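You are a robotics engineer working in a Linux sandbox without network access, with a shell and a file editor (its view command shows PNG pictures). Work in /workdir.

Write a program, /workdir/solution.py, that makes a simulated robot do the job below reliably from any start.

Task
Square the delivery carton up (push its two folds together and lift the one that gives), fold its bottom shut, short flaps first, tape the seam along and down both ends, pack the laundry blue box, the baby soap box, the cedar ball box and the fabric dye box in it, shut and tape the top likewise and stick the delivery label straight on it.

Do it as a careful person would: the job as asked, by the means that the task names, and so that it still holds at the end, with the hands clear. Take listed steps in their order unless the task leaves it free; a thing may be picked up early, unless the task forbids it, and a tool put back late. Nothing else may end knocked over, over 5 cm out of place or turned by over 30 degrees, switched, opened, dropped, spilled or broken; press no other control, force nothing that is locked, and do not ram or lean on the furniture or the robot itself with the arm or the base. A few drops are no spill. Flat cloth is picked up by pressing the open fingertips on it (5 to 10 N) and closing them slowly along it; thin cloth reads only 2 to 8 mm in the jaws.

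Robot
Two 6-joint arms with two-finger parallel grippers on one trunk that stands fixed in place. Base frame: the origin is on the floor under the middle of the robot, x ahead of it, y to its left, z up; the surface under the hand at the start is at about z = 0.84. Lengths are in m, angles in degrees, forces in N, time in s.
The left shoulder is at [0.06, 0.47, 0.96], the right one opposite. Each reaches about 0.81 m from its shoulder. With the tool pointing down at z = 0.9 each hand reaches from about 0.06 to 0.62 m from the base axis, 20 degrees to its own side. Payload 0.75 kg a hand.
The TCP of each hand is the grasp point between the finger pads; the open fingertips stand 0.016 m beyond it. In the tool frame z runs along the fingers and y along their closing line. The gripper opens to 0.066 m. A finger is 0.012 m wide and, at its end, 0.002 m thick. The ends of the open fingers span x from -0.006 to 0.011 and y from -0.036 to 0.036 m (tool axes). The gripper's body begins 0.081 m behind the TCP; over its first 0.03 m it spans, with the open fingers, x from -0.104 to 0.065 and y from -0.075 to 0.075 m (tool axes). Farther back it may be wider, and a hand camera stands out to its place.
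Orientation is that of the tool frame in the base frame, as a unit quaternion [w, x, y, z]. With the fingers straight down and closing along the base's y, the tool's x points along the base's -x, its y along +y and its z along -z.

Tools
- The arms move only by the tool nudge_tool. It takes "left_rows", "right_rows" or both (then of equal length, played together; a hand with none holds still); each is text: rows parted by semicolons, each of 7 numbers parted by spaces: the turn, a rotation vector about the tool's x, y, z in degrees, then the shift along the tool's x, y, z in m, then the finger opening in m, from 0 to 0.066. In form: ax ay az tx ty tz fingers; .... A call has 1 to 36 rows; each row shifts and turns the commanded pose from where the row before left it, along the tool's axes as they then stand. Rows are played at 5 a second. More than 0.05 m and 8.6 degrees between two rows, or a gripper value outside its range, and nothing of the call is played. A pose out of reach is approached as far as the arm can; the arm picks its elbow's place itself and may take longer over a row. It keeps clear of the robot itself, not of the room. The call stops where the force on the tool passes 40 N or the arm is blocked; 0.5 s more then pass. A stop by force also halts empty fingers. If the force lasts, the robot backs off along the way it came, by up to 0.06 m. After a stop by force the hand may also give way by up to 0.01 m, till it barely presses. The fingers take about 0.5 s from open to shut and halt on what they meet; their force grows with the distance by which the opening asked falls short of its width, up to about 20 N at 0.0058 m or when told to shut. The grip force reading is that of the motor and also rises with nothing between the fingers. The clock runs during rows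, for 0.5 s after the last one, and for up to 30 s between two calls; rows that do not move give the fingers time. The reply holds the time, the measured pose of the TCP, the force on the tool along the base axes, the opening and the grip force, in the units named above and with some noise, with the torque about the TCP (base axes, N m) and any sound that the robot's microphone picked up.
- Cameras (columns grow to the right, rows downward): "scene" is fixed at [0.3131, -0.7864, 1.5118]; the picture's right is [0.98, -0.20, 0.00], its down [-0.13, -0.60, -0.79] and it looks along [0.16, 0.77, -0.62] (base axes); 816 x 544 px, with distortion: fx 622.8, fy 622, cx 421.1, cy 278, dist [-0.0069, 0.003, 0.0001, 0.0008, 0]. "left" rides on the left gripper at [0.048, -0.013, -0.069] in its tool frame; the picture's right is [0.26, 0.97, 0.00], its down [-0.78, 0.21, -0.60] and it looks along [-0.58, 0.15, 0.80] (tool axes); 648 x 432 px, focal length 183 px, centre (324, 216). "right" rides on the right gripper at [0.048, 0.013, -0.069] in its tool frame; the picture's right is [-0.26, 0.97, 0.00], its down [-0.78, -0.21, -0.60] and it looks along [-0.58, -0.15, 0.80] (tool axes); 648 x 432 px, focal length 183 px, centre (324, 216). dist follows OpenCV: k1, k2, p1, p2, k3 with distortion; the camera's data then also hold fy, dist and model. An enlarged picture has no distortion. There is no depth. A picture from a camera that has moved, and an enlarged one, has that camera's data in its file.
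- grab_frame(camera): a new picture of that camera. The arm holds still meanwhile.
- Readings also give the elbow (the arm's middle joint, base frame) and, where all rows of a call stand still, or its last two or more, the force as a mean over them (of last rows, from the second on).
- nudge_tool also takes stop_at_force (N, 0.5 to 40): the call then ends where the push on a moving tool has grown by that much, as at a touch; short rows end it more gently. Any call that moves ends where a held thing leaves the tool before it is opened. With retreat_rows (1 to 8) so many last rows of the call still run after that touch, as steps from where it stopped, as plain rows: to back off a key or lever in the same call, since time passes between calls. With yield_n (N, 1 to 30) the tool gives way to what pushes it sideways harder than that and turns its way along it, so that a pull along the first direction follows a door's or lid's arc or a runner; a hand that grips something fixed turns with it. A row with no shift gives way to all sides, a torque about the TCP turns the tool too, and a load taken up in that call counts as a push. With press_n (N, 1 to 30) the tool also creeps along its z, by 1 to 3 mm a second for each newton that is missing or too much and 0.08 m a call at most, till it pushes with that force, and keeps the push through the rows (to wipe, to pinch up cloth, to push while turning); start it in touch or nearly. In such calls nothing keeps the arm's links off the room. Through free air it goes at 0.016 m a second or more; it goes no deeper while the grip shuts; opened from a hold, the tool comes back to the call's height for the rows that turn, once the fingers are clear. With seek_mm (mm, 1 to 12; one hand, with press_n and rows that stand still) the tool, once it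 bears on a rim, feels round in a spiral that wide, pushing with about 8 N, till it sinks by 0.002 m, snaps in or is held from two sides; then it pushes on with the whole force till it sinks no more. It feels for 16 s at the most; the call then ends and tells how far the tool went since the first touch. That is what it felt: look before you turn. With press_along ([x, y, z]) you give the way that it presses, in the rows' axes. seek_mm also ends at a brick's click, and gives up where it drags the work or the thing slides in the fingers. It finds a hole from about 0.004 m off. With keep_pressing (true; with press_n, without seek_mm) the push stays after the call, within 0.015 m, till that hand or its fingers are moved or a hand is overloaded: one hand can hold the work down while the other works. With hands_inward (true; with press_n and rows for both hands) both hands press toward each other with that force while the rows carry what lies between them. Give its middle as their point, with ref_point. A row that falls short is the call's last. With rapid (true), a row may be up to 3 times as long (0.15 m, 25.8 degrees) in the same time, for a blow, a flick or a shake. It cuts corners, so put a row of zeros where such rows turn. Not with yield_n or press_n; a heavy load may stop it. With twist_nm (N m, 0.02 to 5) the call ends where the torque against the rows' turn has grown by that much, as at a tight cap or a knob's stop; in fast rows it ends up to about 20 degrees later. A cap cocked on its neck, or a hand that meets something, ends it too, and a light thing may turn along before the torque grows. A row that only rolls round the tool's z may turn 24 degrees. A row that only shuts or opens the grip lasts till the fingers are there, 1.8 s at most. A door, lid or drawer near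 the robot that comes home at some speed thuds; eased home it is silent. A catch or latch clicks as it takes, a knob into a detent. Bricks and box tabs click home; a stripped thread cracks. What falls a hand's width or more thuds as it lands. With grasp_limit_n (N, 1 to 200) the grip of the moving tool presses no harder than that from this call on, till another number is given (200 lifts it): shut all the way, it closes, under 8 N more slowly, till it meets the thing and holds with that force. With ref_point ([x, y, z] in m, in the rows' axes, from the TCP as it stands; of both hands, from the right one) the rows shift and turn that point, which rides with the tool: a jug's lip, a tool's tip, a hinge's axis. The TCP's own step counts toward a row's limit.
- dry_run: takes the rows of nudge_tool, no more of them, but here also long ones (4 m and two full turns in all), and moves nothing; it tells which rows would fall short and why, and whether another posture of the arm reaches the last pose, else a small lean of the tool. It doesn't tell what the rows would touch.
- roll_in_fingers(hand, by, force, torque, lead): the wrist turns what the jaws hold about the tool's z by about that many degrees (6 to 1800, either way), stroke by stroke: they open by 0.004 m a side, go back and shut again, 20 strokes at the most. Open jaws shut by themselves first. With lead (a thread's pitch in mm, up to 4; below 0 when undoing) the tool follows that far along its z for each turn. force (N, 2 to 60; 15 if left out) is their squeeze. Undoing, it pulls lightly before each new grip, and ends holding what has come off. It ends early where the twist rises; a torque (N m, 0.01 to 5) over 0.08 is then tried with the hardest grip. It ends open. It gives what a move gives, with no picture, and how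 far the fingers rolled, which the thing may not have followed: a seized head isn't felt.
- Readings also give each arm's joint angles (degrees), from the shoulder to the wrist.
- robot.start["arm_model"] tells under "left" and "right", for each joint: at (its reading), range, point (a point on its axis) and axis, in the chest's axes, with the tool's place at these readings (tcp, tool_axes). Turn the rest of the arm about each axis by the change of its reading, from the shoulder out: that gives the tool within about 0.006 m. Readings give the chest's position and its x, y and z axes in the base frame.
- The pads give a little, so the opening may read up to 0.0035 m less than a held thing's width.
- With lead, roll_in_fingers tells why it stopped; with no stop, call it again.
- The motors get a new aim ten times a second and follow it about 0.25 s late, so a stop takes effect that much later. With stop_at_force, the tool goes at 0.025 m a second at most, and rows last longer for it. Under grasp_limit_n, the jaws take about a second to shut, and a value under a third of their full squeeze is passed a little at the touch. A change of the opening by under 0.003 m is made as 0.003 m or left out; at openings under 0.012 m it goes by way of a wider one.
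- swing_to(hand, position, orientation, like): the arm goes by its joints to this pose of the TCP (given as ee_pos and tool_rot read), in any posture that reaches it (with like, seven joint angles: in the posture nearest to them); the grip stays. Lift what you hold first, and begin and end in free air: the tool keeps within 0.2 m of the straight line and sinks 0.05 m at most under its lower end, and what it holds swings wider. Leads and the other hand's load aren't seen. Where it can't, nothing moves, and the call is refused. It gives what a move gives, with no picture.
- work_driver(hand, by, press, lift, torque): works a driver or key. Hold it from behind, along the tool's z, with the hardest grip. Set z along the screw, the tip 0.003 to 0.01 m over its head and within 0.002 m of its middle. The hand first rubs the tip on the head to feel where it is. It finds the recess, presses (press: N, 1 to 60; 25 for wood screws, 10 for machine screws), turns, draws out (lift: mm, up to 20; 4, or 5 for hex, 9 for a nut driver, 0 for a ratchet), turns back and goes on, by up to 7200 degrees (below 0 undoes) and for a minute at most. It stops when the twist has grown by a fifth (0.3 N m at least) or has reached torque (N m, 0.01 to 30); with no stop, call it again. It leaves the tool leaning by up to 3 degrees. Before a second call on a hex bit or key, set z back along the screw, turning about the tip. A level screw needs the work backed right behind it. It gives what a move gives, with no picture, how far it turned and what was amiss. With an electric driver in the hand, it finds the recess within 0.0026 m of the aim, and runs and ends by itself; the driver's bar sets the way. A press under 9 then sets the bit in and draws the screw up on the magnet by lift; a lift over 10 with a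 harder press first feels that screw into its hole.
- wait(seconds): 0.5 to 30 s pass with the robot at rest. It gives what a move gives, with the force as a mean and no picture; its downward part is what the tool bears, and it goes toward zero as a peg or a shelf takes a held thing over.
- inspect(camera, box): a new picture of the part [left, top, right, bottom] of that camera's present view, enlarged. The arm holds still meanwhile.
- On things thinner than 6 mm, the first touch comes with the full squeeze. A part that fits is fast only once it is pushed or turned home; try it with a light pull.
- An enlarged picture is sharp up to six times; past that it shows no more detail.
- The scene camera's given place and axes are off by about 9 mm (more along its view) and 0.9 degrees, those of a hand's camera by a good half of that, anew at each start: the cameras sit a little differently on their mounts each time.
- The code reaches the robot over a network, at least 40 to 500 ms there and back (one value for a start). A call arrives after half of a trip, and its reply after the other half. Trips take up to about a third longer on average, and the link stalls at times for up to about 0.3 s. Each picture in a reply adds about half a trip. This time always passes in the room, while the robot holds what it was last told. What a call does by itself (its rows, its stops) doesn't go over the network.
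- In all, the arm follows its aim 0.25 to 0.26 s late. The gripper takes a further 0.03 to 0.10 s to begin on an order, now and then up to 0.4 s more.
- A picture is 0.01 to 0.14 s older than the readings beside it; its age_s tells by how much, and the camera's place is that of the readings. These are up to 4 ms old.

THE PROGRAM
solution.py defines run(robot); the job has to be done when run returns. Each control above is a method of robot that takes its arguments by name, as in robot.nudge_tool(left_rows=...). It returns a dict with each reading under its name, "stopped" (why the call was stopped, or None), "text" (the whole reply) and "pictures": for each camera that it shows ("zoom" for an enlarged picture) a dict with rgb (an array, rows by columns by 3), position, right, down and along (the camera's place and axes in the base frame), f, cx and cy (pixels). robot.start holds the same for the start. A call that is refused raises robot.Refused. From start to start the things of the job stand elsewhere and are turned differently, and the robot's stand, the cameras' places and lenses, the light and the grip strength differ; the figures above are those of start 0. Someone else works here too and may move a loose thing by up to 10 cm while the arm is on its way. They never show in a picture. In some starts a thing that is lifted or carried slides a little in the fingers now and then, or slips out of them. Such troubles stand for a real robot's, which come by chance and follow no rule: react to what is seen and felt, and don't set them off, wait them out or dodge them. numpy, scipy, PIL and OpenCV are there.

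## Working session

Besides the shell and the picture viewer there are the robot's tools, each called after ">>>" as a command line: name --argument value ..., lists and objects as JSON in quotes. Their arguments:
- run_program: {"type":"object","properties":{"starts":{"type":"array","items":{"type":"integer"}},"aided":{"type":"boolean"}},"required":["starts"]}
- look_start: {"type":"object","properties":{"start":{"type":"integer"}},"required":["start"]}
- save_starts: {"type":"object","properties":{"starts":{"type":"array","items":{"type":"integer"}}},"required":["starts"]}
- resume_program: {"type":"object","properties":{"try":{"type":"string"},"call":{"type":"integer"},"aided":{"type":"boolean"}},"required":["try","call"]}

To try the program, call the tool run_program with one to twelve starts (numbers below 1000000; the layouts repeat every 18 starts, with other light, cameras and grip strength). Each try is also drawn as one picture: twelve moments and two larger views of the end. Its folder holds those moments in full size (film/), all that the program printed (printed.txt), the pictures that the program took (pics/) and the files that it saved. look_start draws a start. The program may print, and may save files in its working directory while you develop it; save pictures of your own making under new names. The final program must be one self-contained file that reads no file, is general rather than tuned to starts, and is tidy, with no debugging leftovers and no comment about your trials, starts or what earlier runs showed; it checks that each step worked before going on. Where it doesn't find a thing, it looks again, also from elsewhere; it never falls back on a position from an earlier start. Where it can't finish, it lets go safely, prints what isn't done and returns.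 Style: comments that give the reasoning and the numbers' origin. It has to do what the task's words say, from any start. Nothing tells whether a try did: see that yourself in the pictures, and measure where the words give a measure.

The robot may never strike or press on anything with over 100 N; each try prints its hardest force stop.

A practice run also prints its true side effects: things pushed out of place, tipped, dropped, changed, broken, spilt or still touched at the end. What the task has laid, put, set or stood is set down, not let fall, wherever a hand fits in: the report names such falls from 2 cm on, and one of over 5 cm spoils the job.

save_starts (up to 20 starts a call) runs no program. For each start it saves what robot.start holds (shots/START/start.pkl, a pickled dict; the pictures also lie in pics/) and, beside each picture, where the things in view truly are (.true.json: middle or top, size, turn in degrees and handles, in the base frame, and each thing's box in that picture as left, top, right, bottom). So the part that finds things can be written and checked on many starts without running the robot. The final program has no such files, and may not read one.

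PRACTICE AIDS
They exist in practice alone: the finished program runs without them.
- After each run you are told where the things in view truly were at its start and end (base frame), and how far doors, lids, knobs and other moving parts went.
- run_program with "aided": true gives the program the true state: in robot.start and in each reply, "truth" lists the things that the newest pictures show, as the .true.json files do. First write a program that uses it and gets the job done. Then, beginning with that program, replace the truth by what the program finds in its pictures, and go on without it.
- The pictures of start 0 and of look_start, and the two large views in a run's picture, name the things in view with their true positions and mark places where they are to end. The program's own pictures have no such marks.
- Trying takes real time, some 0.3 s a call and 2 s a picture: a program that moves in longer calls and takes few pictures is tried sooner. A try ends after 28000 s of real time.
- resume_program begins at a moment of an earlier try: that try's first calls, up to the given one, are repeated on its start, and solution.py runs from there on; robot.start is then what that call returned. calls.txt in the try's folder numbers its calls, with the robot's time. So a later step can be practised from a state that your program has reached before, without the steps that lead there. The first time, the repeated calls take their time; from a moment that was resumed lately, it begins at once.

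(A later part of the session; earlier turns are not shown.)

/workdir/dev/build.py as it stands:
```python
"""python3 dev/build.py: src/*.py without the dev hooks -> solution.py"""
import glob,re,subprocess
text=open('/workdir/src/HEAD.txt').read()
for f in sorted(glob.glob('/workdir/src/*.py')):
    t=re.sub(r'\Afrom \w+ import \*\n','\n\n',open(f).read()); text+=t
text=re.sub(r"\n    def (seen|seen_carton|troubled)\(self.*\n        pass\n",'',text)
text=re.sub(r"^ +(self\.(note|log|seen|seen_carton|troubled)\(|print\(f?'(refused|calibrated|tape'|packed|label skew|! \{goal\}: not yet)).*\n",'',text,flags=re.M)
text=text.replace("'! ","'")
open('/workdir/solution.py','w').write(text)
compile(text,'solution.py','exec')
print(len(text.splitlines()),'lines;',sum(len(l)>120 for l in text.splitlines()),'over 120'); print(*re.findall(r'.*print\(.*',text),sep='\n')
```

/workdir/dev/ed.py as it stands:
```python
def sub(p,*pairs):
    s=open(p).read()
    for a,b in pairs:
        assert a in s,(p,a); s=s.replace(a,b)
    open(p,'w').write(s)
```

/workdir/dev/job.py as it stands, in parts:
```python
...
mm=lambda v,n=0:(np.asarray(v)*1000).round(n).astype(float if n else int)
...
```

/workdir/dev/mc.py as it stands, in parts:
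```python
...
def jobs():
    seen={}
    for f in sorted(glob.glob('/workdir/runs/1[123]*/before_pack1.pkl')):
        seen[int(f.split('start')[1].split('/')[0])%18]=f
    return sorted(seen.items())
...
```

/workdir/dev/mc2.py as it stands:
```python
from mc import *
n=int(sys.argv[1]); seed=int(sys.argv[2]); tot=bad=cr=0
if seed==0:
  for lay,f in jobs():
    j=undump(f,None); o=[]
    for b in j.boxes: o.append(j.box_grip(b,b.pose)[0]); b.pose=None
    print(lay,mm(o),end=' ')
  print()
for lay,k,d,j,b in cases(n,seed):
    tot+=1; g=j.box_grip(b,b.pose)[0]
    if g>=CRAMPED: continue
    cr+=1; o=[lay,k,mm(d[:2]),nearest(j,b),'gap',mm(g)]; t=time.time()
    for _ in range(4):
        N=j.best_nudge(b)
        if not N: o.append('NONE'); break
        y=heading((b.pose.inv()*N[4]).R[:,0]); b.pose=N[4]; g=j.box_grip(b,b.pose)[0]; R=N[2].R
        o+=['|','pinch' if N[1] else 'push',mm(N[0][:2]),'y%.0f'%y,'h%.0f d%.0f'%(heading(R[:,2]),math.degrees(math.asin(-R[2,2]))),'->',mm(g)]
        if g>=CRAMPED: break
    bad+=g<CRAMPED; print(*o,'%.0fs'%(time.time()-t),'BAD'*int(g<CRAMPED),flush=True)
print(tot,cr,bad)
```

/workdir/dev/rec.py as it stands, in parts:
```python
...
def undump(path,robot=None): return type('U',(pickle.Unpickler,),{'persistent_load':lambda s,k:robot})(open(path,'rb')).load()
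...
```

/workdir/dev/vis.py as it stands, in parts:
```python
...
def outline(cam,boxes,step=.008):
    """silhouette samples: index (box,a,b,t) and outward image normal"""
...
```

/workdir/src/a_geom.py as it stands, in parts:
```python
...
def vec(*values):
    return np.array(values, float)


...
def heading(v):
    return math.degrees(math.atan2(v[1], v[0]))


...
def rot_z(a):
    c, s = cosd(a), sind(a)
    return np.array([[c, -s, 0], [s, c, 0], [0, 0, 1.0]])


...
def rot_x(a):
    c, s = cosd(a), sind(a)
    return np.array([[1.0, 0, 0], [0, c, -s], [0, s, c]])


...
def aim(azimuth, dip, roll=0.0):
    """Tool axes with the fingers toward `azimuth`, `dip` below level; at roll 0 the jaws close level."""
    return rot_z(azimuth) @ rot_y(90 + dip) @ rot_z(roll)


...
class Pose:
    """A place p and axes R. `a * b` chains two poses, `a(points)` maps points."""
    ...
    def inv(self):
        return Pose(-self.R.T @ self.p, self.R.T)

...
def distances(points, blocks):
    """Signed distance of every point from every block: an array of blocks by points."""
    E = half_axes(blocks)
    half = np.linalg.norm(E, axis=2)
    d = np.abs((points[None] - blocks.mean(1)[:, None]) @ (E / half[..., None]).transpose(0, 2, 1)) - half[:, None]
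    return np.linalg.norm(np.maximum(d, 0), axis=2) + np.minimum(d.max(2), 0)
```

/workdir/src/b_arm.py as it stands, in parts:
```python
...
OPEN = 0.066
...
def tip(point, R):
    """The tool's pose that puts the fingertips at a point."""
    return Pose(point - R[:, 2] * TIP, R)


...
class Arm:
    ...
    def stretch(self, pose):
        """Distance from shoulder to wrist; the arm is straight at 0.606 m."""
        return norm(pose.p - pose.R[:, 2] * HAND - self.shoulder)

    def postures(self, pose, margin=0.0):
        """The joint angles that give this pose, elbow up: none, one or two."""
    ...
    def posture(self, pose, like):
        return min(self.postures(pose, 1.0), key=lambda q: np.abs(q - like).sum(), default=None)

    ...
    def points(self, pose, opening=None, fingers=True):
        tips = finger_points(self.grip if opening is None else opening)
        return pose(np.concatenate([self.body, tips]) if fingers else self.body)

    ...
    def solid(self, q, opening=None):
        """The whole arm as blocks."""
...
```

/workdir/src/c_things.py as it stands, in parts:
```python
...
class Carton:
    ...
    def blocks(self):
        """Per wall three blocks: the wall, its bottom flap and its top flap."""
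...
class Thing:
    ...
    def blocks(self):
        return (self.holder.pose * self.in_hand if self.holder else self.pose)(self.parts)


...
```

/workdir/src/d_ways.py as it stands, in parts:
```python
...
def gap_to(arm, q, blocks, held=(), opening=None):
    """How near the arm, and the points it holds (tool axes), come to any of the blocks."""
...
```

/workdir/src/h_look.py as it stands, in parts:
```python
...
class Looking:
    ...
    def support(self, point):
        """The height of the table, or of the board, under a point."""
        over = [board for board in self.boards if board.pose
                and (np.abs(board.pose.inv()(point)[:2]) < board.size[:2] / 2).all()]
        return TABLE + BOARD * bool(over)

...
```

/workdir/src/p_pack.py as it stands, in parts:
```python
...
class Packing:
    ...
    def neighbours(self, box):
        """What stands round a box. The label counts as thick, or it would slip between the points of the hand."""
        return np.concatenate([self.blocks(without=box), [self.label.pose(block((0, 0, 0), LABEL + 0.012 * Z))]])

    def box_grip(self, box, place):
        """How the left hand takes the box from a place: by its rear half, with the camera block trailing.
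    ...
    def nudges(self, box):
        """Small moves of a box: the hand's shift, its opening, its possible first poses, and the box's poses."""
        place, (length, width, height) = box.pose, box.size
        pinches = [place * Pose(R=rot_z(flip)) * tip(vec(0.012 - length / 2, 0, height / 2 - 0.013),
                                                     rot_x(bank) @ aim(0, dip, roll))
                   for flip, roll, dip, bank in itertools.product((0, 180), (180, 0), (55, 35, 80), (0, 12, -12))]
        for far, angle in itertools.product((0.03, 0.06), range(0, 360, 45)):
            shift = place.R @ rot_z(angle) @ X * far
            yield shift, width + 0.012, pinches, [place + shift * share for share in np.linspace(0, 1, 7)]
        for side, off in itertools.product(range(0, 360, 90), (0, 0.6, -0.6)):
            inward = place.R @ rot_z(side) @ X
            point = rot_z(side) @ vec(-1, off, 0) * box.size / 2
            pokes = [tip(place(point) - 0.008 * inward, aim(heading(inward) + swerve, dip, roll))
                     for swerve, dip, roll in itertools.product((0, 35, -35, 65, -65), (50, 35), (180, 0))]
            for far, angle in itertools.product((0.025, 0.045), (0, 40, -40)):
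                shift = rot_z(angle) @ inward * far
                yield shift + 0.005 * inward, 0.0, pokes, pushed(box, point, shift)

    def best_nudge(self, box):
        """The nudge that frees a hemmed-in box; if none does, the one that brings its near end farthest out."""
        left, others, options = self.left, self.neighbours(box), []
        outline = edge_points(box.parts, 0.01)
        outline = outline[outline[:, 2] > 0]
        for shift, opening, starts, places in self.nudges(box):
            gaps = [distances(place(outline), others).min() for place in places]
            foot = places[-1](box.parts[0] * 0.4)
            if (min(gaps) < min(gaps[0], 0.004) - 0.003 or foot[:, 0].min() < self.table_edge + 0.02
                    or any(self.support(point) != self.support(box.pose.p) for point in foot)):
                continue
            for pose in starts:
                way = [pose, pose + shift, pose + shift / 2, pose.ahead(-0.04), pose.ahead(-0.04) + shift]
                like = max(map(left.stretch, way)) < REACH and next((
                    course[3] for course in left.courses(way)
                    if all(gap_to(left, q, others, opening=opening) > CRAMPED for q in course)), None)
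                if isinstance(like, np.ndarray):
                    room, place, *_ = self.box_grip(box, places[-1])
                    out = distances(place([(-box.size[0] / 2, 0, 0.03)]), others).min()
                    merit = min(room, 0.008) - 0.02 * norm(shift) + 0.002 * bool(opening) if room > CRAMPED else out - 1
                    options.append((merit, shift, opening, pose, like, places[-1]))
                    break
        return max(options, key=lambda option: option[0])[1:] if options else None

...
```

```bash
cd /workdir; sed -n 1,124p src/c_things.py
```

```text
from b_arm import *
# ---------------------------------------------------------------- the things

TABLE = 0.84
CARD = 0.0035
LONG, WIDE, FLAP = 0.22, 0.15, 0.076  # the carton inside, and the length of its flaps
HINGE = (0.0505, 0.0467)  # the long and the short flaps' creases, from the middle of the walls
END, LID = LONG / 2 + CARD, HINGE[0] + CARD / 2  # half the shut carton's length and height outside
BOTTOM, TOP = 0, 1
FAR, RIGHT, NEAR, LEFT = range(4)  # the walls, as the carton stands before the robot


class Carton:
    """Four walls and eight flaps. Its axes: x along the seam, z from bottom to top, from the middle of the walls.

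    Walls count round from the one that starts on the table. `shear` is 2 degrees flat and 90 square;
    a flap is at 0 in line with its wall and at 90 shut."""

    name, colours, holder = 'carton', ['card', 'tape'], None

    def __init__(self, pose, shear=2.0, flaps=None):
        self.pose, self.shear = pose, shear
        self.flaps = np.zeros((2, 4)) if flaps is None else np.array(flaps, float)

    def walls(self):
        """Per wall: the middle of its card, its direction, its outward normal and its length."""
        side = vec(-cosd(self.shear), sind(self.shear), 0) * WIDE
        corners = [LONG / 2 * X - side / 2, -LONG / 2 * X - side / 2, -LONG / 2 * X + side / 2, LONG / 2 * X + side / 2]
        for a, b in zip(corners, corners[1:] + corners[:1]):
            along = unit(b - a)
            out = vec(-along[1], along[0], 0)
            yield (a + b) / 2 + out * CARD / 2, along, out, norm(b - a)

    def blocks(self):
        """Per wall three blocks: the wall, its bottom flap and its top flap."""
        parts = []
        for i, (middle, along, out, length) in enumerate(self.walls()):
            parts.append(block(middle, (length, CARD, 2 * HINGE[i % 2]), np.column_stack([along, out, Z])))
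            for end, up in ((BOTTOM, -Z), (TOP, Z)):
                c, s = cosd(self.flaps[end, i]), sind(self.flaps[end, i])
                parts.append(block(middle + up * HINGE[i % 2] + (up * c - out * s) * FLAP / 2,
                                   (length - 2 * CARD, CARD, FLAP),
                                   np.column_stack([along, out * c + up * s, up * c - out * s])))
        return self.pose(np.array(parts))

    def flap(self, wall, angle):
        """The axes of an upper flap at that angle: along its crease, out to its edge, out of its outer face."""
        middle, along, out, _ = list(self.walls())[wall]
        c, s = cosd(angle), sind(angle)
        R = np.column_stack([along, Z * c - out * s, out * c + Z * s])
        return self.pose * Pose(middle + Z * HINGE[wall % 2], R)

    def copy(self):
        return Carton(self.pose, self.shear, self.flaps)

    def come_to_rest(self):
        """Stand level on the table again, after a hand has tipped it."""
        self.pose = Pose(self.pose.p, rot_z(self.seam))
        self.pose += Z * (TABLE - self.blocks()[..., 2].min())

    def touch(self, wall, angle, along, radius, R, opening, face=1):
        """The tool's pose with the fingers just touching an upper flap, on its outer (1) or inner (-1) face."""
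        flap = self.flap(wall, angle)
        pose = tip(flap((along, radius, 0)), R)
        points = (flap.inv() * pose)(finger_points(opening, 5))
        over = (np.abs(points[:, 0]) < (LONG, WIDE)[wall % 2] / 2 - CARD) & (np.abs(points[:, 1] - FLAP / 2) < FLAP / 2)
        return pose + flap.R[:, 2] * face * (CARD / 2 - (points[over, 2] * face).min())

    @property
    def lies(self):
        return abs(self.pose.R[2, 2]) < 0.5

    @property
    def seam(self):
        return heading(self.pose.R[:, 0])


LYING = np.column_stack([Y, Z, X])  # the lying carton's axes in those of its place


def lying(place, shear):
    """The carton lying on its long wall. `place` is the middle of that wall's underside; its x points to the top."""
    return Carton(place * Pose((0, -cosd(shear) * WIDE / 2, CARD + sind(shear) * WIDE / 2), LYING), shear)


def place_of(carton):
    return carton.pose * lying(Pose(), carton.shear).pose.inv()


# The tape gun's axes: x from the handle to the nose, y toward the roll, from the middle of its outline.
ROLLER, ROLLER_RADIUS = vec(0.141, -0.0495, 0), 0.0125
ROLL, ROLL_RADIUS = vec(0.035, 0.0085, 0), 0.054
HANDLE, HANDLE_END = vec(-0.072, -0.0165, 0), vec(-0.153, -0.0165, 0)  # where it is held, and its rear end
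GUN_BLOCKS = np.array([span((-0.153, -0.02), (-0.028, -0.005), (-0.015, 0.015)),
                       span((-0.019, 0.089), (-0.046, 0.063), (-0.03, 0.03)),
                       span((0.089, 0.154), (-0.062, -0.01), (-0.03, 0.03))])
# What shows red or orange of it: the handle, and the roll as a prism of 20 sides.
GUN_SHAPE = np.array([span((-0.153, -0.029), (-0.0275, -0.0055), (-0.015, 0.015))]
                     + [block(ROLL, (1.99 * ROLL_RADIUS, 0.315 * ROLL_RADIUS, 0.048), rot_z(angle))
                        for angle in range(0, 180, 18)])
BOARD = 0.011  # the boards' thickness
LABEL = vec(0.114, 0.076, 0.0004)
FEEDER = vec(0.118, 0.12, 0.075)
GOODS = (('laundry blue box', 'blue', (0.07, 0.042, 0.036)), ('baby soap box', 'pink', (0.08, 0.046, 0.034)),
         ('cedar ball box', 'green', (0.074, 0.044, 0.038)), ('fabric dye box', 'purple', (0.066, 0.04, 0.032)))


class Thing:
    """A rigid thing: a cuboid of that size with x along its length, unless its parts are given."""

    def __init__(self, name, colours, size, parts=None, shape=None, handle=0 * X):
        self.name, self.colours, self.size, self.handle = name, colours, vec(*size), handle
        self.parts = block((0, 0, 0), size)[None] if parts is None else parts
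        self.shape = self.parts if shape is None else shape  # the parts that have its colours
        self.pose = self.holder = self.in_hand = self.pinch = None

    def blocks(self):
        return (self.holder.pose * self.in_hand if self.holder else self.pose)(self.parts)


def board_named(name, width):
    """A board that things lie on. Its pose is that of its top, which alone is grey."""
    return Thing(name, ['grey'], (0.34, width, BOARD), block(-BOARD / 2 * Z, (0.34, width, BOARD))[None],
                 block((0, 0, 0), (0.34, width, 0.0004))[None])
```

```bash
cd /workdir; sed -n 1,215p src/b_arm.py
```

```text
from a_geom import *
# ---------------------------------------------------------------- the arms

# Link lengths and joint ranges as robot.start["arm_model"] gives them, taken back to all joints at zero.
UPPER_ARM, FOREARM, HAND = vec(0.0595, 0, 0.3), 0.3, 0.2
JOINT_LOW, JOINT_HIGH = vec(-175, -104, 2, -175, -105, -175), vec(175, 70, 178, 175, 126, 175)
LINKS = ((rot_z, 2, 0 * X), (rot_y, 1, 0 * X), (rot_y, 1, UPPER_ARM), (rot_z, 2, 0.2 * Z), (rot_y, 1, 0.1 * Z),
         (rot_z, 2, 0.07 * Z))
# Mass (kg) and its centre for the links after the waist: typical for an arm of this build.
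MASSES = ((1, 0.80, vec(0.02, 0, 0.227)), (2, 0.39, 0.105 * Z), (3, 0.27, 0.05 * Z), (4, 0.13, 0.047 * Z),
          (5, 0.60, vec(-0.015, 0, 0.045)))
# A joint rests off its command by SAG per N m of weight, and trails it by STICK plus DRAG per N m
# (degrees, fitted to the readings against the commands).
SAG = vec(0.31, 0.22, 0.12, 0.55, 0.25, 0.3)
STICK = vec(0.16, 0.50, 0.35, 0.22, 0.26, 0.19)
DRAG = vec(0, 0.10, 0.04, 0, 0, 0)
FOOT = 0.095  # the radius of the round foot under each shoulder
OPEN = 0.066
TIP = 0.016  # the fingertips stand this far beyond the TCP
# Beyond this distance from shoulder to wrist, the joints' friction alone reads as 40 N and stops the arm.
REACH = 0.555
# A finger, measured in pictures. Per row: the tool's z, half its width, and where its inner and its outer face are.
FINGER = np.array([(TIP, 0.006, 0, 0.002), (0.006, 0.009, 0.001, 0.007), (-0.006, 0.013, 0.002, 0.012),
                   (-0.02, 0.017, 0.004, 0.018), (-0.035, 0.021, 0.005, 0.024), (-0.05, 0.027, 0.007, 0.027),
                   (-0.07, 0.021, 0.007, 0.027)])


def tip(point, R):
    """The tool's pose that puts the fingertips at a point."""
    return Pose(point - R[:, 2] * TIP, R)


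def finger_points(opening, steps=1):
    """Points on both fingers, in tool axes."""
    rings = np.array([[(0.002 + sx * wide, sy * (opening / 2 + y), z) for y in (inner, outer) for sx in (-1, 0, 1)
                       for sy in (-1, 1)] for z, wide, inner, outer in FINGER])
    between = [np.linspace(a, b, steps + 1)[1:] for a, b in zip(rings, rings[1:])]
    return np.concatenate(between + [rings[:1]]).reshape(-1, 3)


# The finger rail, the motor, the camera block on its bracket, and the wrist (tool axes, measured in pictures).
HAND_BLOCKS = np.array([span((-0.025, 0.027), (-0.075, 0.075), (-0.097, -0.072)),
                        span((-0.038, 0.015), (-0.035, 0.035), (-0.13, -0.08)),
                        span((-0.07, -0.035), (-0.02, 0.02), (-0.132, -0.108)),
                        span((-0.107, -0.064), (-0.023, 0.023), (-0.135, -0.09)),
                        span((-0.025, 0.025), (-0.03, 0.03), (-0.2, -0.13))])


def edge_points(blocks, step=0.018):
    points = []
    for B in blocks:
        for a, b in EDGES:
            points += list(np.linspace(B[a], B[b], 2 + int(norm(B[a] - B[b]) / step)))
    return np.unique(np.round(points, 5), axis=0)


def rod(a, b, width):
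    along = unit(b - a)
    return block((a + b) / 2, (width, width, norm(b - a)), axes(along, X if abs(along[0]) < 0.9 else Y))


class Arm:
    """One arm. Poses and joint angles here are true ones; `error` is what the motors' readings lack."""

    def __init__(self, name):
        self.name = name
        self.side = 1 if name == 'left' else -1
        self.shoulder = vec(0.06, 0.47 * self.side, 0.96)
        self.signs = vec(-self.side, 1, 1, -self.side, 1, -self.side)  # the left arm's roll joints count backward
        self.error = np.zeros(6)
        self.base = self.drawn = Pose(self.shoulder)  # where the arm truly stands, and where its controller has it
        self.mount = np.zeros(6)  # the hand camera's shift (mm) and turn (degrees) on its mount
        stalk = span((0.025, 0.064), (-0.013 * self.side - 0.012, -0.013 * self.side + 0.012), (-0.088, -0.064))
        self.blocks = np.concatenate([HAND_BLOCKS, [stalk]])
        self.body = edge_points(self.blocks)
        self.load = None  # (mass, centre in tool axes, opening when it was gripped) of what is carried
        self.grip = OPEN
        self.trail = np.zeros(6)  # per joint, from -1 to 1: the way it last moved
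        self.trim = np.zeros(6)  # what the model of sag and friction lacks at the present place
        self.read = self.q = self.pose = self.force = self.opening = self.goal = self.q_goal = self.sent = None

    def has_lost_load(self):
        return bool(self.load) and self.opening < self.load[2] / 2

    def frames(self, q, base=None):
        """Each joint's point, the axes after it and its own axis; and the tool's pose."""
        p, R, joints = (base or self.base).p, (base or self.base).R, []
        for angle, (rot, axis, offset) in zip(q, LINKS):
            p = p + R @ offset
            R = R @ rot(angle)
            joints.append((p, R, R[:, axis]))
        return joints, Pose(p + R[:, 2] * (HAND - 0.07), R)

    def forward(self, q, base=None):
        return self.frames(q, base)[1]

    def stretch(self, pose):
        """Distance from shoulder to wrist; the arm is straight at 0.606 m."""
        return norm(pose.p - pose.R[:, 2] * HAND - self.shoulder)

    def postures(self, pose, margin=0.0):
        """The joint angles that give this pose, elbow up: none, one or two."""
        pose = self.base.inv() * pose
        w = pose.p - pose.R[:, 2] * HAND
        upper = norm(UPPER_ARM)
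        c = (w @ w - upper ** 2 - FOREARM ** 2) / (2 * upper * FOREARM)
        if abs(c) > 1:
            return []
        bend, crank = math.acos(c), math.atan2(UPPER_ARM[0], UPPER_ARM[2])
        lean = math.atan2(math.hypot(w[0], w[1]), w[2]) - math.atan2(FOREARM * math.sin(bend), upper + FOREARM * c)
        arm = np.degrees([math.atan2(w[1], w[0]), lean - crank, bend + crank])
        M = (rot_z(arm[0]) @ rot_y(arm[1] + arm[2])).T @ pose.R
        found = [np.r_[arm, np.degrees([math.atan2(s * M[1, 2], s * M[0, 2]),
                                        math.atan2(s * math.hypot(M[0, 2], M[1, 2]), M[2, 2]),
                                        math.atan2(s * M[2, 1], -s * M[2, 0])])] for s in (1, -1)]
        return [q for q in found if (q - self.error > JOINT_LOW + margin).all()
                and (q - self.error < JOINT_HIGH - margin).all()]

    def posture(self, pose, like):
        return min(self.postures(pose, 1.0), key=lambda q: np.abs(q - like).sum(), default=None)

    def courses(self, poses, margin=4.0):
        """The ways to go through all these poses without a jump of the joints: each a list of postures."""
        found = []
        for q in self.postures(poses[0], margin):
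            way = [q]
            for pose in poses[1:]:
                way += [q for q in self.postures(pose, margin) if np.abs(q - way[-1]).max() < 45][:1]
            if len(way) == len(poses):
                found.append(way)
        return found

    def start_for(self, poses):
        """The posture at the first pose from which the joints go through the others evenly and clear of the stops."""
        def jumps(q):
            way = [q]
            for pose in poses[1:]:
                way.append(min(self.postures(pose, 4.0), key=lambda q: np.abs(q - way[-1]).sum(), default=way[-1]))
            return (np.diff(way, axis=0) ** 2).sum() + np.abs(way).max()

        return min(self.postures(poses[0], 2.0), key=jumps, default=None)

    def with_roll(self, pose, q):
        """The posture near q that keeps q's forearm roll, has the fingertips where `pose` has them, and its axes
        as nearly as that allows."""
        def miss(change):
            at = self.forward(q + np.insert(change, 3, 0))
            return np.r_[(at.ahead(TIP).p - pose.ahead(TIP).p) * 3000, turn_of(at.R @ pose.R.T)]

        return q + np.insert(least_squares(miss, np.zeros(5)).x, 3, 0)

    def weight(self, q):
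        """The torque of gravity about each joint."""
        joints, tool = self.frames(q)
        masses = [(link, mass, joints[link][0] + joints[link][1] @ centre) for link, mass, centre in MASSES]
        if self.load:
            masses.append((5, self.load[0], tool(self.load[1])))
        return vec(*[sum(9.81 * mass * (axis[1] * (at[0] - p[0]) - axis[0] * (at[1] - p[1]))
                         for link, mass, at in masses if link >= j) for j, (p, _, axis) in enumerate(joints)])

    def command(self, q):
        """The pose to command so that the arm truly comes to q, against its sag and friction."""
        torque = self.weight(q)
        lead = self.trail * (STICK + DRAG * np.abs(torque)) - SAG * torque + self.trim
        return self.forward(q - self.error + lead, self.drawn)

    def pressing(self, pose, force):
        """The pose to aim for so that the fingertips, kept at `pose` by what they touch, push with `force`."""
        q = self.posture(pose, self.q_goal)
        if q is None:
            return pose
        at = pose.ahead(TIP).p
        return self.forward(q + SAG * vec(*[axis @ np.cross(at - p, force) for p, _, axis in self.frames(q)[0]]))

    def points(self, pose, opening=None, fingers=True):
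        tips = finger_points(self.grip if opening is None else opening)
        return pose(np.concatenate([self.body, tips]) if fingers else self.body)

    def limbs(self, q):
        """Upper arm, forearm and wrist housing as blocks."""
        joints = self.frames(q)[0]
        elbow, wrist, R = joints[2][0], joints[4][0], joints[3][1]
        return np.array([rod(self.shoulder, elbow, 0.07), rod(elbow, wrist, 0.055),
                         block(wrist + R @ vec(0, 0, -0.015), (0.075, 0.085, 0.09), R)])

    def solid(self, q, opening=None):
        """The whole arm as blocks."""
        half = (self.grip if opening is None else opening) / 2
        fingers = [span((0.002 - wide, 0.002 + wide), sorted((s * (half + inner), s * (half + outer))), z)
                   for s in (-1, 1) for wide, inner, outer, z in ((0.011, 0, 0.009, (0, TIP)),
                                                                  (0.019, 0.002, 0.02, (-0.028, 0)),
                                                                  (0.027, 0.004, 0.027, (-0.072, -0.028)))]
        return np.concatenate([self.limbs(q), self.forward(q)(np.concatenate([self.blocks, fingers]))])


class Rig:
    """Both arms, driven in true poses."""

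    def __init__(self, robot):
        self.robot = robot
        self.left, self.right = self.arms = Arm('left'), Arm('right')
        self.reply = None
        self.heard = {'rip': 0, 'snap': 0}  # how often the tape has been heard coming off its roll, and being cut
        self.mount = np.zeros(6)  # the scene camera's shift (mm) and turn (degrees)
        self.tints = dict.fromkeys(('scene', 'left', 'right'), (1, 1, 1))
        self.take(robot.start)
        for arm in self.arms:
            arm.grip = arm.opening
            self.adopt(arm)

    def take(self, reply):
        self.reply = reply
        for arm in self.arms:
            if arm.name + '_ee_pos' in reply:
                angles = reply[arm.name + '_joint angles']
```

```bash
cd /workdir/dev; cat > td.py <<'E'
from mc import *
import cv2
def draw(j,extra=(),S=1500,c=(0.5,0.2)):
    im=np.full((640,640,3),255,np.uint8)
    px=lambda p:(np.c_[320-(p[:,1]-c[1])*S,320-(p[:,0]-c[0])*S]).astype(np.int32)
    def poly(B,col,t=1):
        for b in B: cv2.polylines(im,[cv2.convexHull(px(b))],True,col,t)
    for t,col in ((j.carton,(0,120,180)),(j.feeder,(0,0,0)),(j.label,(150,150,150)),(j.boards[1],(180,180,180)),*zip(j.boxes,((255,0,0),(180,100,255),(0,160,0),(160,0,120)))):
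        if t.pose: poly(t.blocks(),col,2)
    cv2.line(im,tuple(px(np.array([[j.table_edge,-1,0]]))[0]),tuple(px(np.array([[j.table_edge,1,0]]))[0]),(0,0,0))
    for B,col in extra: poly(B,col)
    return im
if __name__=='__main__':
    J=dict(jobs()); out=[]
    for lay,k,d in ((7,1,(35,-30)),(4,0,(59,-70)),(4,1,(25,-43)),(5,1,(57,-50)),(12,1,(28,-26)),(0,0,(0,0))):
        j=undump(J[lay],None); j.left.grip=OPEN
        for b in j.boxes[:k]: b.pose=None
        b=j.boxes[k]; b.pose=b.pose+vec(*d,0)/1000
        g,fr,pose,q=j.box_grip(b,b.pose)
        out.append(draw(j,[(j.left.solid(j.left.posture(pose,q),OPEN),(0,0,255))],c=(j.table_edge+.13,j.boards[1].pose.p[1]-.05)))
        L=j.left; o=j.neighbours(b); qq=L.posture(pose,q); P=L.points(pose,OPEN); D=distances(P,o); i,bk=np.unravel_index(D.argmin(),D.shape)
        print(lay,k,mm(g),'stretch',mm(L.stretch(pose)),'hand pt',mm(pose.inv()(P[i])),'block',bk,len(o),mm(o[bk].mean(0)),mm(D.min()))
    cv2.imwrite('/tmp/m.png',np.vstack([np.hstack(out[:3]),np.hstack(out[3:])]))
E
python3 td.py
```

```text
Traceback (most recent call last):
  File "/workdir/dev/td.py", line 22, in <module>
    print(lay,k,mm(g),'stretch',mm(L.stretch(pose)),'hand pt',mm(pose.inv()(P[i])),'block',bk,len(o),mm(o[bk].mean(0)),mm(D.min()))
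                                                                                                        ~^^^^
IndexError: index 72 is out of bounds for axis 0 with size 25
```

View /tmp/m.png

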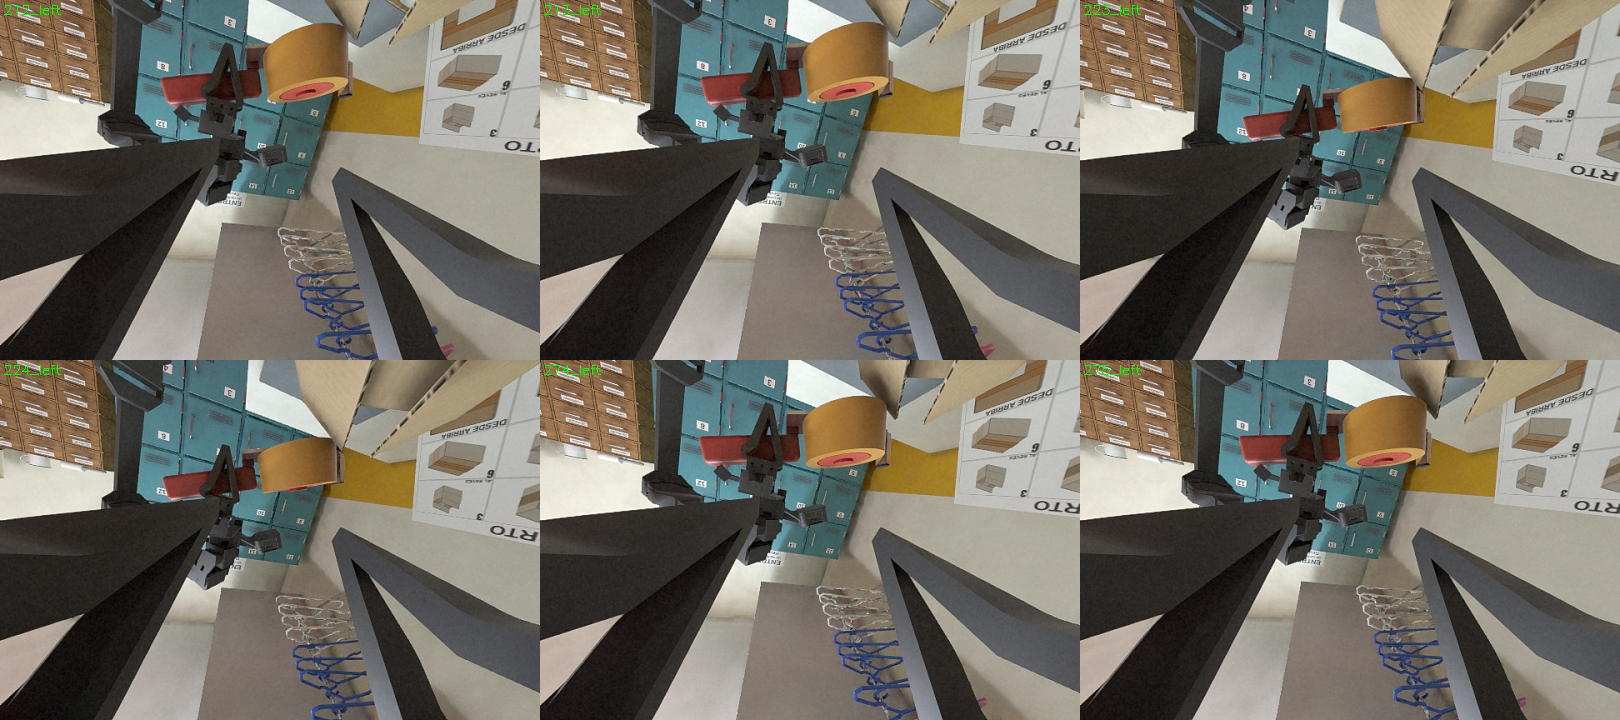

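```bash
cd /workdir/dev; sed -i 's/i,bk=np.unravel_index/bk,i=np.unravel_index/' td.py; python3 td.py
```

```text
7 1 -4 stretch 482 hand pt [-25 -75 -72] block 19 25 [576 141 888] -4
4 0 -9 stretch 529 hand pt [  2 -57 -35] block 19 26 [690  99 888] -9
4 1 -4 stretch 543 hand pt [ -8 -75 -72] block 24 25 [660  93 926] -4
5 1 -4 stretch 441 hand pt [-25 -75 -72] block 19 25 [588 198 888] -4
12 1 -4 stretch 493 hand pt [-25 -75 -72] block 19 25 [592 146 888] -4
0 0 13 stretch 408 hand pt [-4 35 16] block 21 26 [490 136 845] 13
```

View /tmp/m.png

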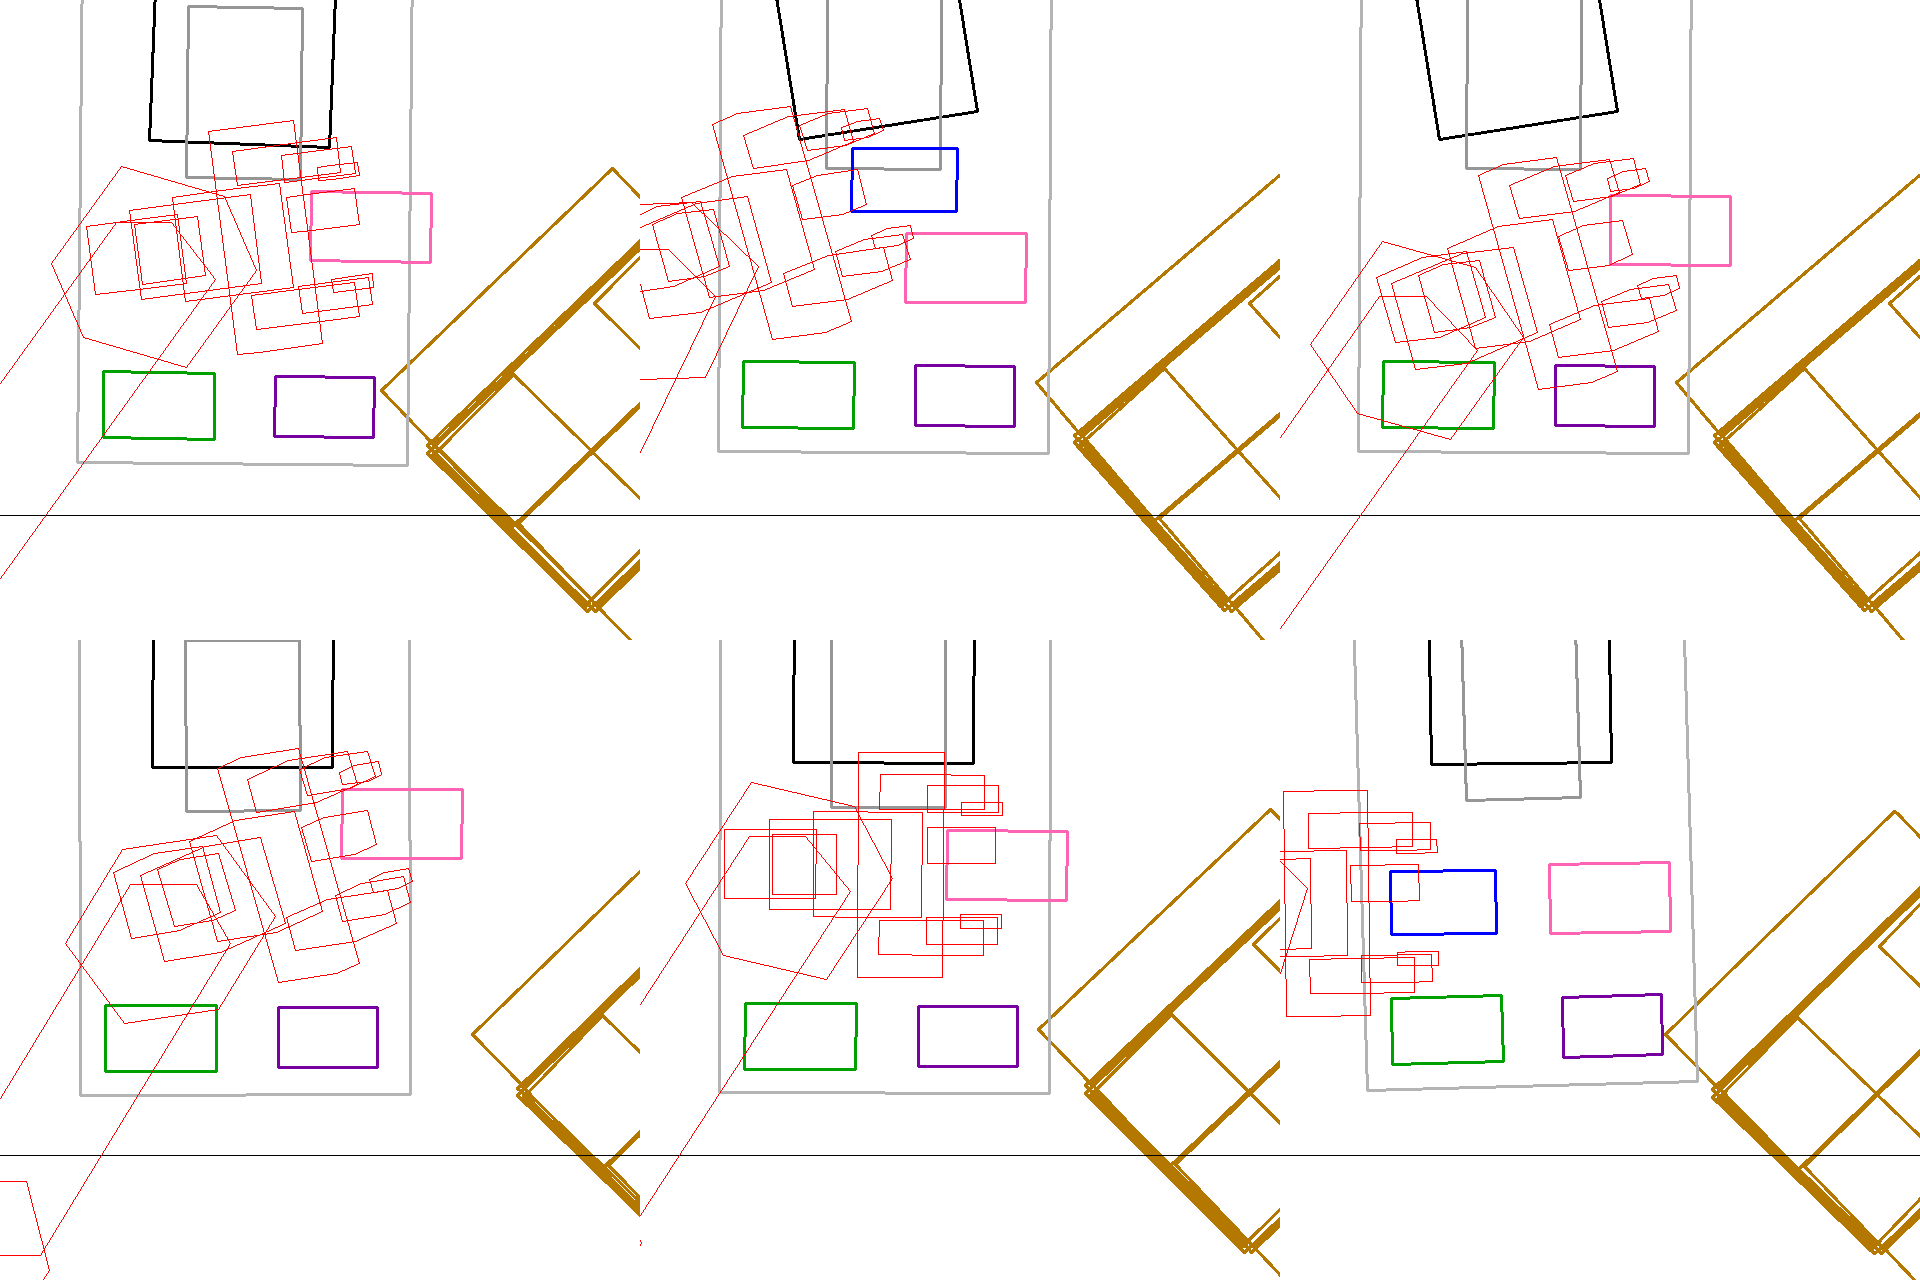

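```bash
cd /workdir; python3 - <<'E'
import sys; sys.path.insert(0,'dev')
from ed import sub
sub('src/p_pack.py',("""                                                     rot_x(bank) @ aim(0, dip, roll))
                   for flip, roll, dip, bank in itertools.product((0, 180), (180, 0), (55, 35, 80), (0, 12, -12))]
""","""                                                     rot_x(bank) @ aim(skew, dip, roll))
                   for flip, skew, roll, dip, bank in itertools.product(
                       (0, 180), (0, 14, -14), (180, 0), (55, 67, 35, 80), (0, 12, -12))]
"""),("yield shift, width + 0.012, pinches","yield shift, width + 0.014, pinches"))
E
python3 dev/build.py >/dev/null; cd dev; (for s in 0 1; do timeout 560 python3 mc2.py 3 $s > /tmp/mc_$s.txt 2>&1 & done; wait); tail -n 30 /tmp/mc_0.txt /tmp/mc_1.txt | cut -c1-260
```

```text
==> /tmp/mc_0.txt <==
0 [13  6 15  9] 1 [13  6 15  9] 2 [13  6 12  9] 3 [13  6 12  9] 4 [13  6 15  9] 5 [13  6 12  9] 6 [13  6 12  9] 7 [13  6 15  9] 8 [13  6 15  9] 9 [13  6 15  9] 10 [13  6 12  9] 11 [13  6 15  9] 12 [13  6 15  9] 13 [13  6 15  9] 14 [13  6 15  9] 15 [13  6 12  9
2 0 [ 50 -22] (16, 'baby') gap -5 | pinch [-21  21] y0 h-74 d53 -> 13 4s 
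7 1 [49 22] (16, 'feeder') gap -5 | push [-29 -39] y12 h-56 d50 -> 2 | pinch [-12  59] y-0 h-62 d53 -> 8 8s 
7 1 [ 35 -30] (30, 'feeder') gap -4 | push [30  0] y-11 h-36 d50 -> -16 NONE 2s BAD
14 0 [ 51 -55] (7, 'baby') gap -6 | pinch [ 1 60] y-0 h-83 d34 -> -5 | pinch [ 1 30] y-0 h-91 d55 -> 13 7s 
14 1 [43 -3] (30, 'feeder') gap -5 | push [-30 -39] y20 h-26 d50 -> 6 3s 
17 1 [-25  17] (17, 'fabric') gap 1 | pinch [30  0] y-0 h-91 d55 -> 7 5s 
17 1 [ 24 -32] (44, 'feeder') gap -4 | pinch [-21  21] y-0 h-62 d51 -> 6 3s 
54 7 1

==> /tmp/mc_1.txt <==
0 1 [ 38 -12] (30, 'feeder') gap -5 | push [-16 -25] y6 h-54 d50 -> 5 4s 
1 1 [-30 -10] (12, 'fabric') gap -4 | pinch [22 21] y0 h-141 d74 -> 9 3s 
2 1 [52 83] (17, 'feeder') gap 2 | pinch [-21  22] y0 h-91 d35 -> 11 7s 
2 1 [55 49] (14, 'feeder') gap -4 | pinch [-42  43] y0 h-69 d31 -> 11 5s 
4 0 [ 59 -70] (11, 'feeder') gap -9 | push [-16 -24] y16 h-90 d35 -> -9 | push [  8 -29] y7 h-74 d50 -> -6 NONE 3s BAD
4 1 [ 25 -43] (54, 'feeder') gap -5 | pinch [-21  21] y0 h-62 d51 -> 4 1s 
5 1 [ 57 -50] (15, 'feeder') gap -4 NONE 0s BAD
8 1 [-20  48] (20, 'cedar') gap 2 | pinch [21 21] y0 h76 d80 -> 8 7s 
8 1 [-35   0] (6, 'fabric') gap -6 | push [ 16 -24] y-14 h-25 d50 -> 0 | pinch [ 7 29] y-0 h-104 d67 -> 5 8s 
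11 1 [60 10] (11, 'feeder') gap -10 | push [-30 -39] y26 h-26 d50 -> -5 | pinch [-27 -13] y-0 h-36 d51 -> 7 8s 
11 1 [32 33] (36, 'feeder') gap -5 | pinch [ 1 60] y-0 h-77 d35 -> 10 8s 
54 11 2
```

```bash
cd /workdir/dev; cat > /tmp/why.py <<'E'
import sys; sys.path.insert(0,'/workdir/dev')
from mc import *
J=dict(jobs())
for lay,k,d in ((7,1,(35,-30)),(5,1,(57,-50))):
    j=undump(J[lay],None); j.left.grip=OPEN
    for b in j.boxes[:k]: b.pose=None
    b=j.boxes[k]; b.pose=b.pose+vec(*d,0)/1000; L=j.left; o=j.neighbours(b)
    b.pose=j.box_grip(b,b.pose)[1]
    shift,op,pinches,places=next(j.nudges(b)); res=[]
    for p in pinches:
        for q in L.postures(p,4):
            P=L.points(p,op); D=distances(P,o); bk,i=np.unravel_index(D.argmin(),D.shape)
            res.append((gap_to(L,q,o,opening=op),L.stretch(p),heading(p.R[:,2]),math.degrees(math.asin(-p.R[2,2])),bk,p.inv()(P[i]),D.min()))
    res=[r for r in res if r[1]<.575]
    res.sort(key=lambda r:-r[0])
    for r in res[:12]: print(mm(r[0]),mm(r[1]),'h%.0f d%.0f'%r[2:4],r[4],mm(r[5]),mm(r[6]))
    print()
E
python3 /tmp/why.py
```

```text
2 522 h-46 d76 24 [-19 -35 -35] 2
0 522 h-46 d76 24 [ 23  35 -35] 0
-1 541 h-77 d80 24 [  2 -54 -35] -1
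-1 547 h-91 d80 19 [  2  54 -35] -1
-1 547 h-91 d80 19 [  2 -54 -35] -1
-1 436 h-62 d51 24 [  2  54 -35] -1
-1 436 h-62 d51 24 [  2  54 -35] -1
-1 501 h-77 d67 24 [ 29  57 -50] -1
-1 501 h-77 d67 24 [ 29  57 -50] -1
-2 541 h-77 d80 24 [  2  54 -35] -2
-2 483 h-64 d64 24 [-19 -54 -35] -2
-2 483 h-64 d64 24 [-19 -54 -35] -2

6 520 h-46 d76 19 [-19 -54 -35] 6
4 520 h-46 d76 19 [ 23  54 -35] 4
0 505 h-35 d73 24 [-19 -54 -35] 0
0 555 h-104 d80 19 [-19 -35 -35] 0
0 555 h-104 d80 19 [-19 -35 -35] 0
-1 439 h-62 d51 24 [  2 -37 -50] -1
-1 439 h-62 d51 24 [  2 -37 -50] -1
-3 502 h-76 d67 19 [-19 -54 -35] -3
-3 502 h-76 d67 19 [-19 -54 -35] -3
-3 512 h-41 d74 19 [-15 -48 -20] -3
-3 439 h-62 d51 24 [  2  37 -50] -3
-3 439 h-62 d51 24 [  2  37 -50] -3
```

```bash
cd /workdir; python3 - <<'E'
import sys; sys.path.insert(0,'dev')
from ed import sub
sub('src/p_pack.py',("""        pinches = [place * Pose(R=rot_z(flip)) * tip(vec(0.012 - length / 2, 0, height / 2 - 0.013),
                                                     rot_x(bank) @ aim(skew, dip, roll))
                   for flip, skew, roll, dip, bank in itertools.product(
                       (0, 180), (0, 14, -14), (180, 0), (55, 67, 35, 80), (0, 12, -12))]
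""","""        pinches = [place * Pose(R=rot_z(flip)) * tip(vec(x, 0, height / 2 - 0.013), rot_x(bank) @ aim(skew, dip, roll))
                   for flip, x, skew, roll, dip, bank in itertools.product(
                       (0, 180), (0.012 - length / 2, 0), (0, 14, -14), (180, 0), (55, 67, 35, 80), (0, 12, -12))]
"""),
("""        outline = outline[outline[:, 2] > 0]
        for shift, opening, starts, places in self.nudges(box):
            gaps = [distances(place(outline), others).min() for place in places]
            foot = places[-1](box.parts[0] * 0.4)
            if (min(gaps) < min(gaps[0], 0.004) - 0.003 or foot[:, 0].min() < self.table_edge + 0.02
                    or any(self.support(point) != self.support(box.pose.p) for point in foot)):
                continue
""","""        outline = outline[outline[:, 2] > 0]

        def overhang(place):
            return sum(point[0] < self.table_edge + 0.02 or self.support(point) != self.support(box.pose.p)
                       for point in place(box.parts[0] * 0.4))

        for shift, opening, starts, places in self.nudges(box):
            gaps = [distances(place(outline), others).min() for place in places]
            if min(gaps) < min(gaps[0], 0.004) - 0.003 or overhang(places[-1]) > overhang(box.pose):
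                continue
"""))
E
python3 dev/build.py >/dev/null; cd dev; (for s in 0 1; do timeout 560 python3 mc2.py 3 $s > /tmp/mc_$s.txt 2>&1 & done; wait); tail -n 30 /tmp/mc_0.txt /tmp/mc_1.txt | cut -c1-260
```

```text
==> /tmp/mc_0.txt <==
0 [13  6 15  9] 1 [13  6 15  9] 2 [13  6 12  9] 3 [13  6 12  9] 4 [13  6 15  9] 5 [13  6 12  9] 6 [13  6 12  9] 7 [13  6 15  9] 8 [13  6 15  9] 9 [13  6 15  9] 10 [13  6 12  9] 11 [13  6 15  9] 12 [13  6 15  9] 13 [13  6 15  9] 14 [13  6 15  9] 15 [13  6 12  9
2 0 [ 50 -22] (16, 'baby') gap -5 | pinch [-21  21] y0 h-74 d53 -> 13 5s 
7 1 [49 22] (16, 'feeder') gap -5 | push [-29 -39] y12 h-56 d50 -> 2 | pinch [-12  59] y-0 h-62 d53 -> 8 12s 
7 1 [ 35 -30] (30, 'feeder') gap -4 | pinch [-42  43] y0 h-41 d74 -> 8 2s 
14 0 [ 51 -55] (7, 'baby') gap -6 | pinch [ 1 60] y-0 h-83 d34 -> -5 | pinch [ 1 30] y-0 h-91 d55 -> 13 8s 
14 1 [43 -3] (30, 'feeder') gap -5 | push [-30 -39] y20 h-26 d50 -> 6 3s 
17 1 [-25  17] (17, 'fabric') gap 1 | pinch [30  0] y-0 h-91 d55 -> 7 6s 
17 1 [ 24 -32] (44, 'feeder') gap -4 | pinch [-21  21] y-0 h-62 d51 -> 6 4s 
54 7 0

==> /tmp/mc_1.txt <==
0 1 [ 38 -12] (30, 'feeder') gap -5 | pinch [-21 -22] y0 h-39 d74 -> 6 6s 
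1 1 [-30 -10] (12, 'fabric') gap -4 | pinch [22 21] y0 h-141 d74 -> 9 4s 
2 1 [52 83] (17, 'feeder') gap 2 | pinch [-21  22] y0 h-91 d35 -> 11 8s 
2 1 [55 49] (14, 'feeder') gap -4 | pinch [-42  43] y0 h-69 d31 -> 11 6s 
4 0 [ 59 -70] (11, 'feeder') gap -9 | push [-16 -24] y16 h-90 d35 -> -9 | push [  8 -29] y7 h-74 d50 -> -6 NONE 3s BAD
4 1 [ 25 -43] (54, 'feeder') gap -5 | pinch [-21  21] y0 h-62 d51 -> 4 2s 
5 1 [ 57 -50] (15, 'feeder') gap -4 | pinch [-42  43] y-0 h-41 d74 -> 6 5s 
8 1 [-20  48] (20, 'cedar') gap 2 | pinch [21 21] y0 h76 d80 -> 8 6s 
8 1 [-35   0] (6, 'fabric') gap -6 | push [ 16 -24] y-14 h-25 d50 -> 0 | pinch [ 7 29] y-0 h-104 d67 -> 5 10s 
11 1 [60 10] (11, 'feeder') gap -10 | push [-30 -39] y26 h-26 d50 -> -5 | pinch [-27 -13] y-0 h-36 d51 -> 7 10s 
11 1 [32 33] (36, 'feeder') gap -5 | pinch [ 1 60] y-0 h-77 d35 -> 10 8s 
54 11 1
```

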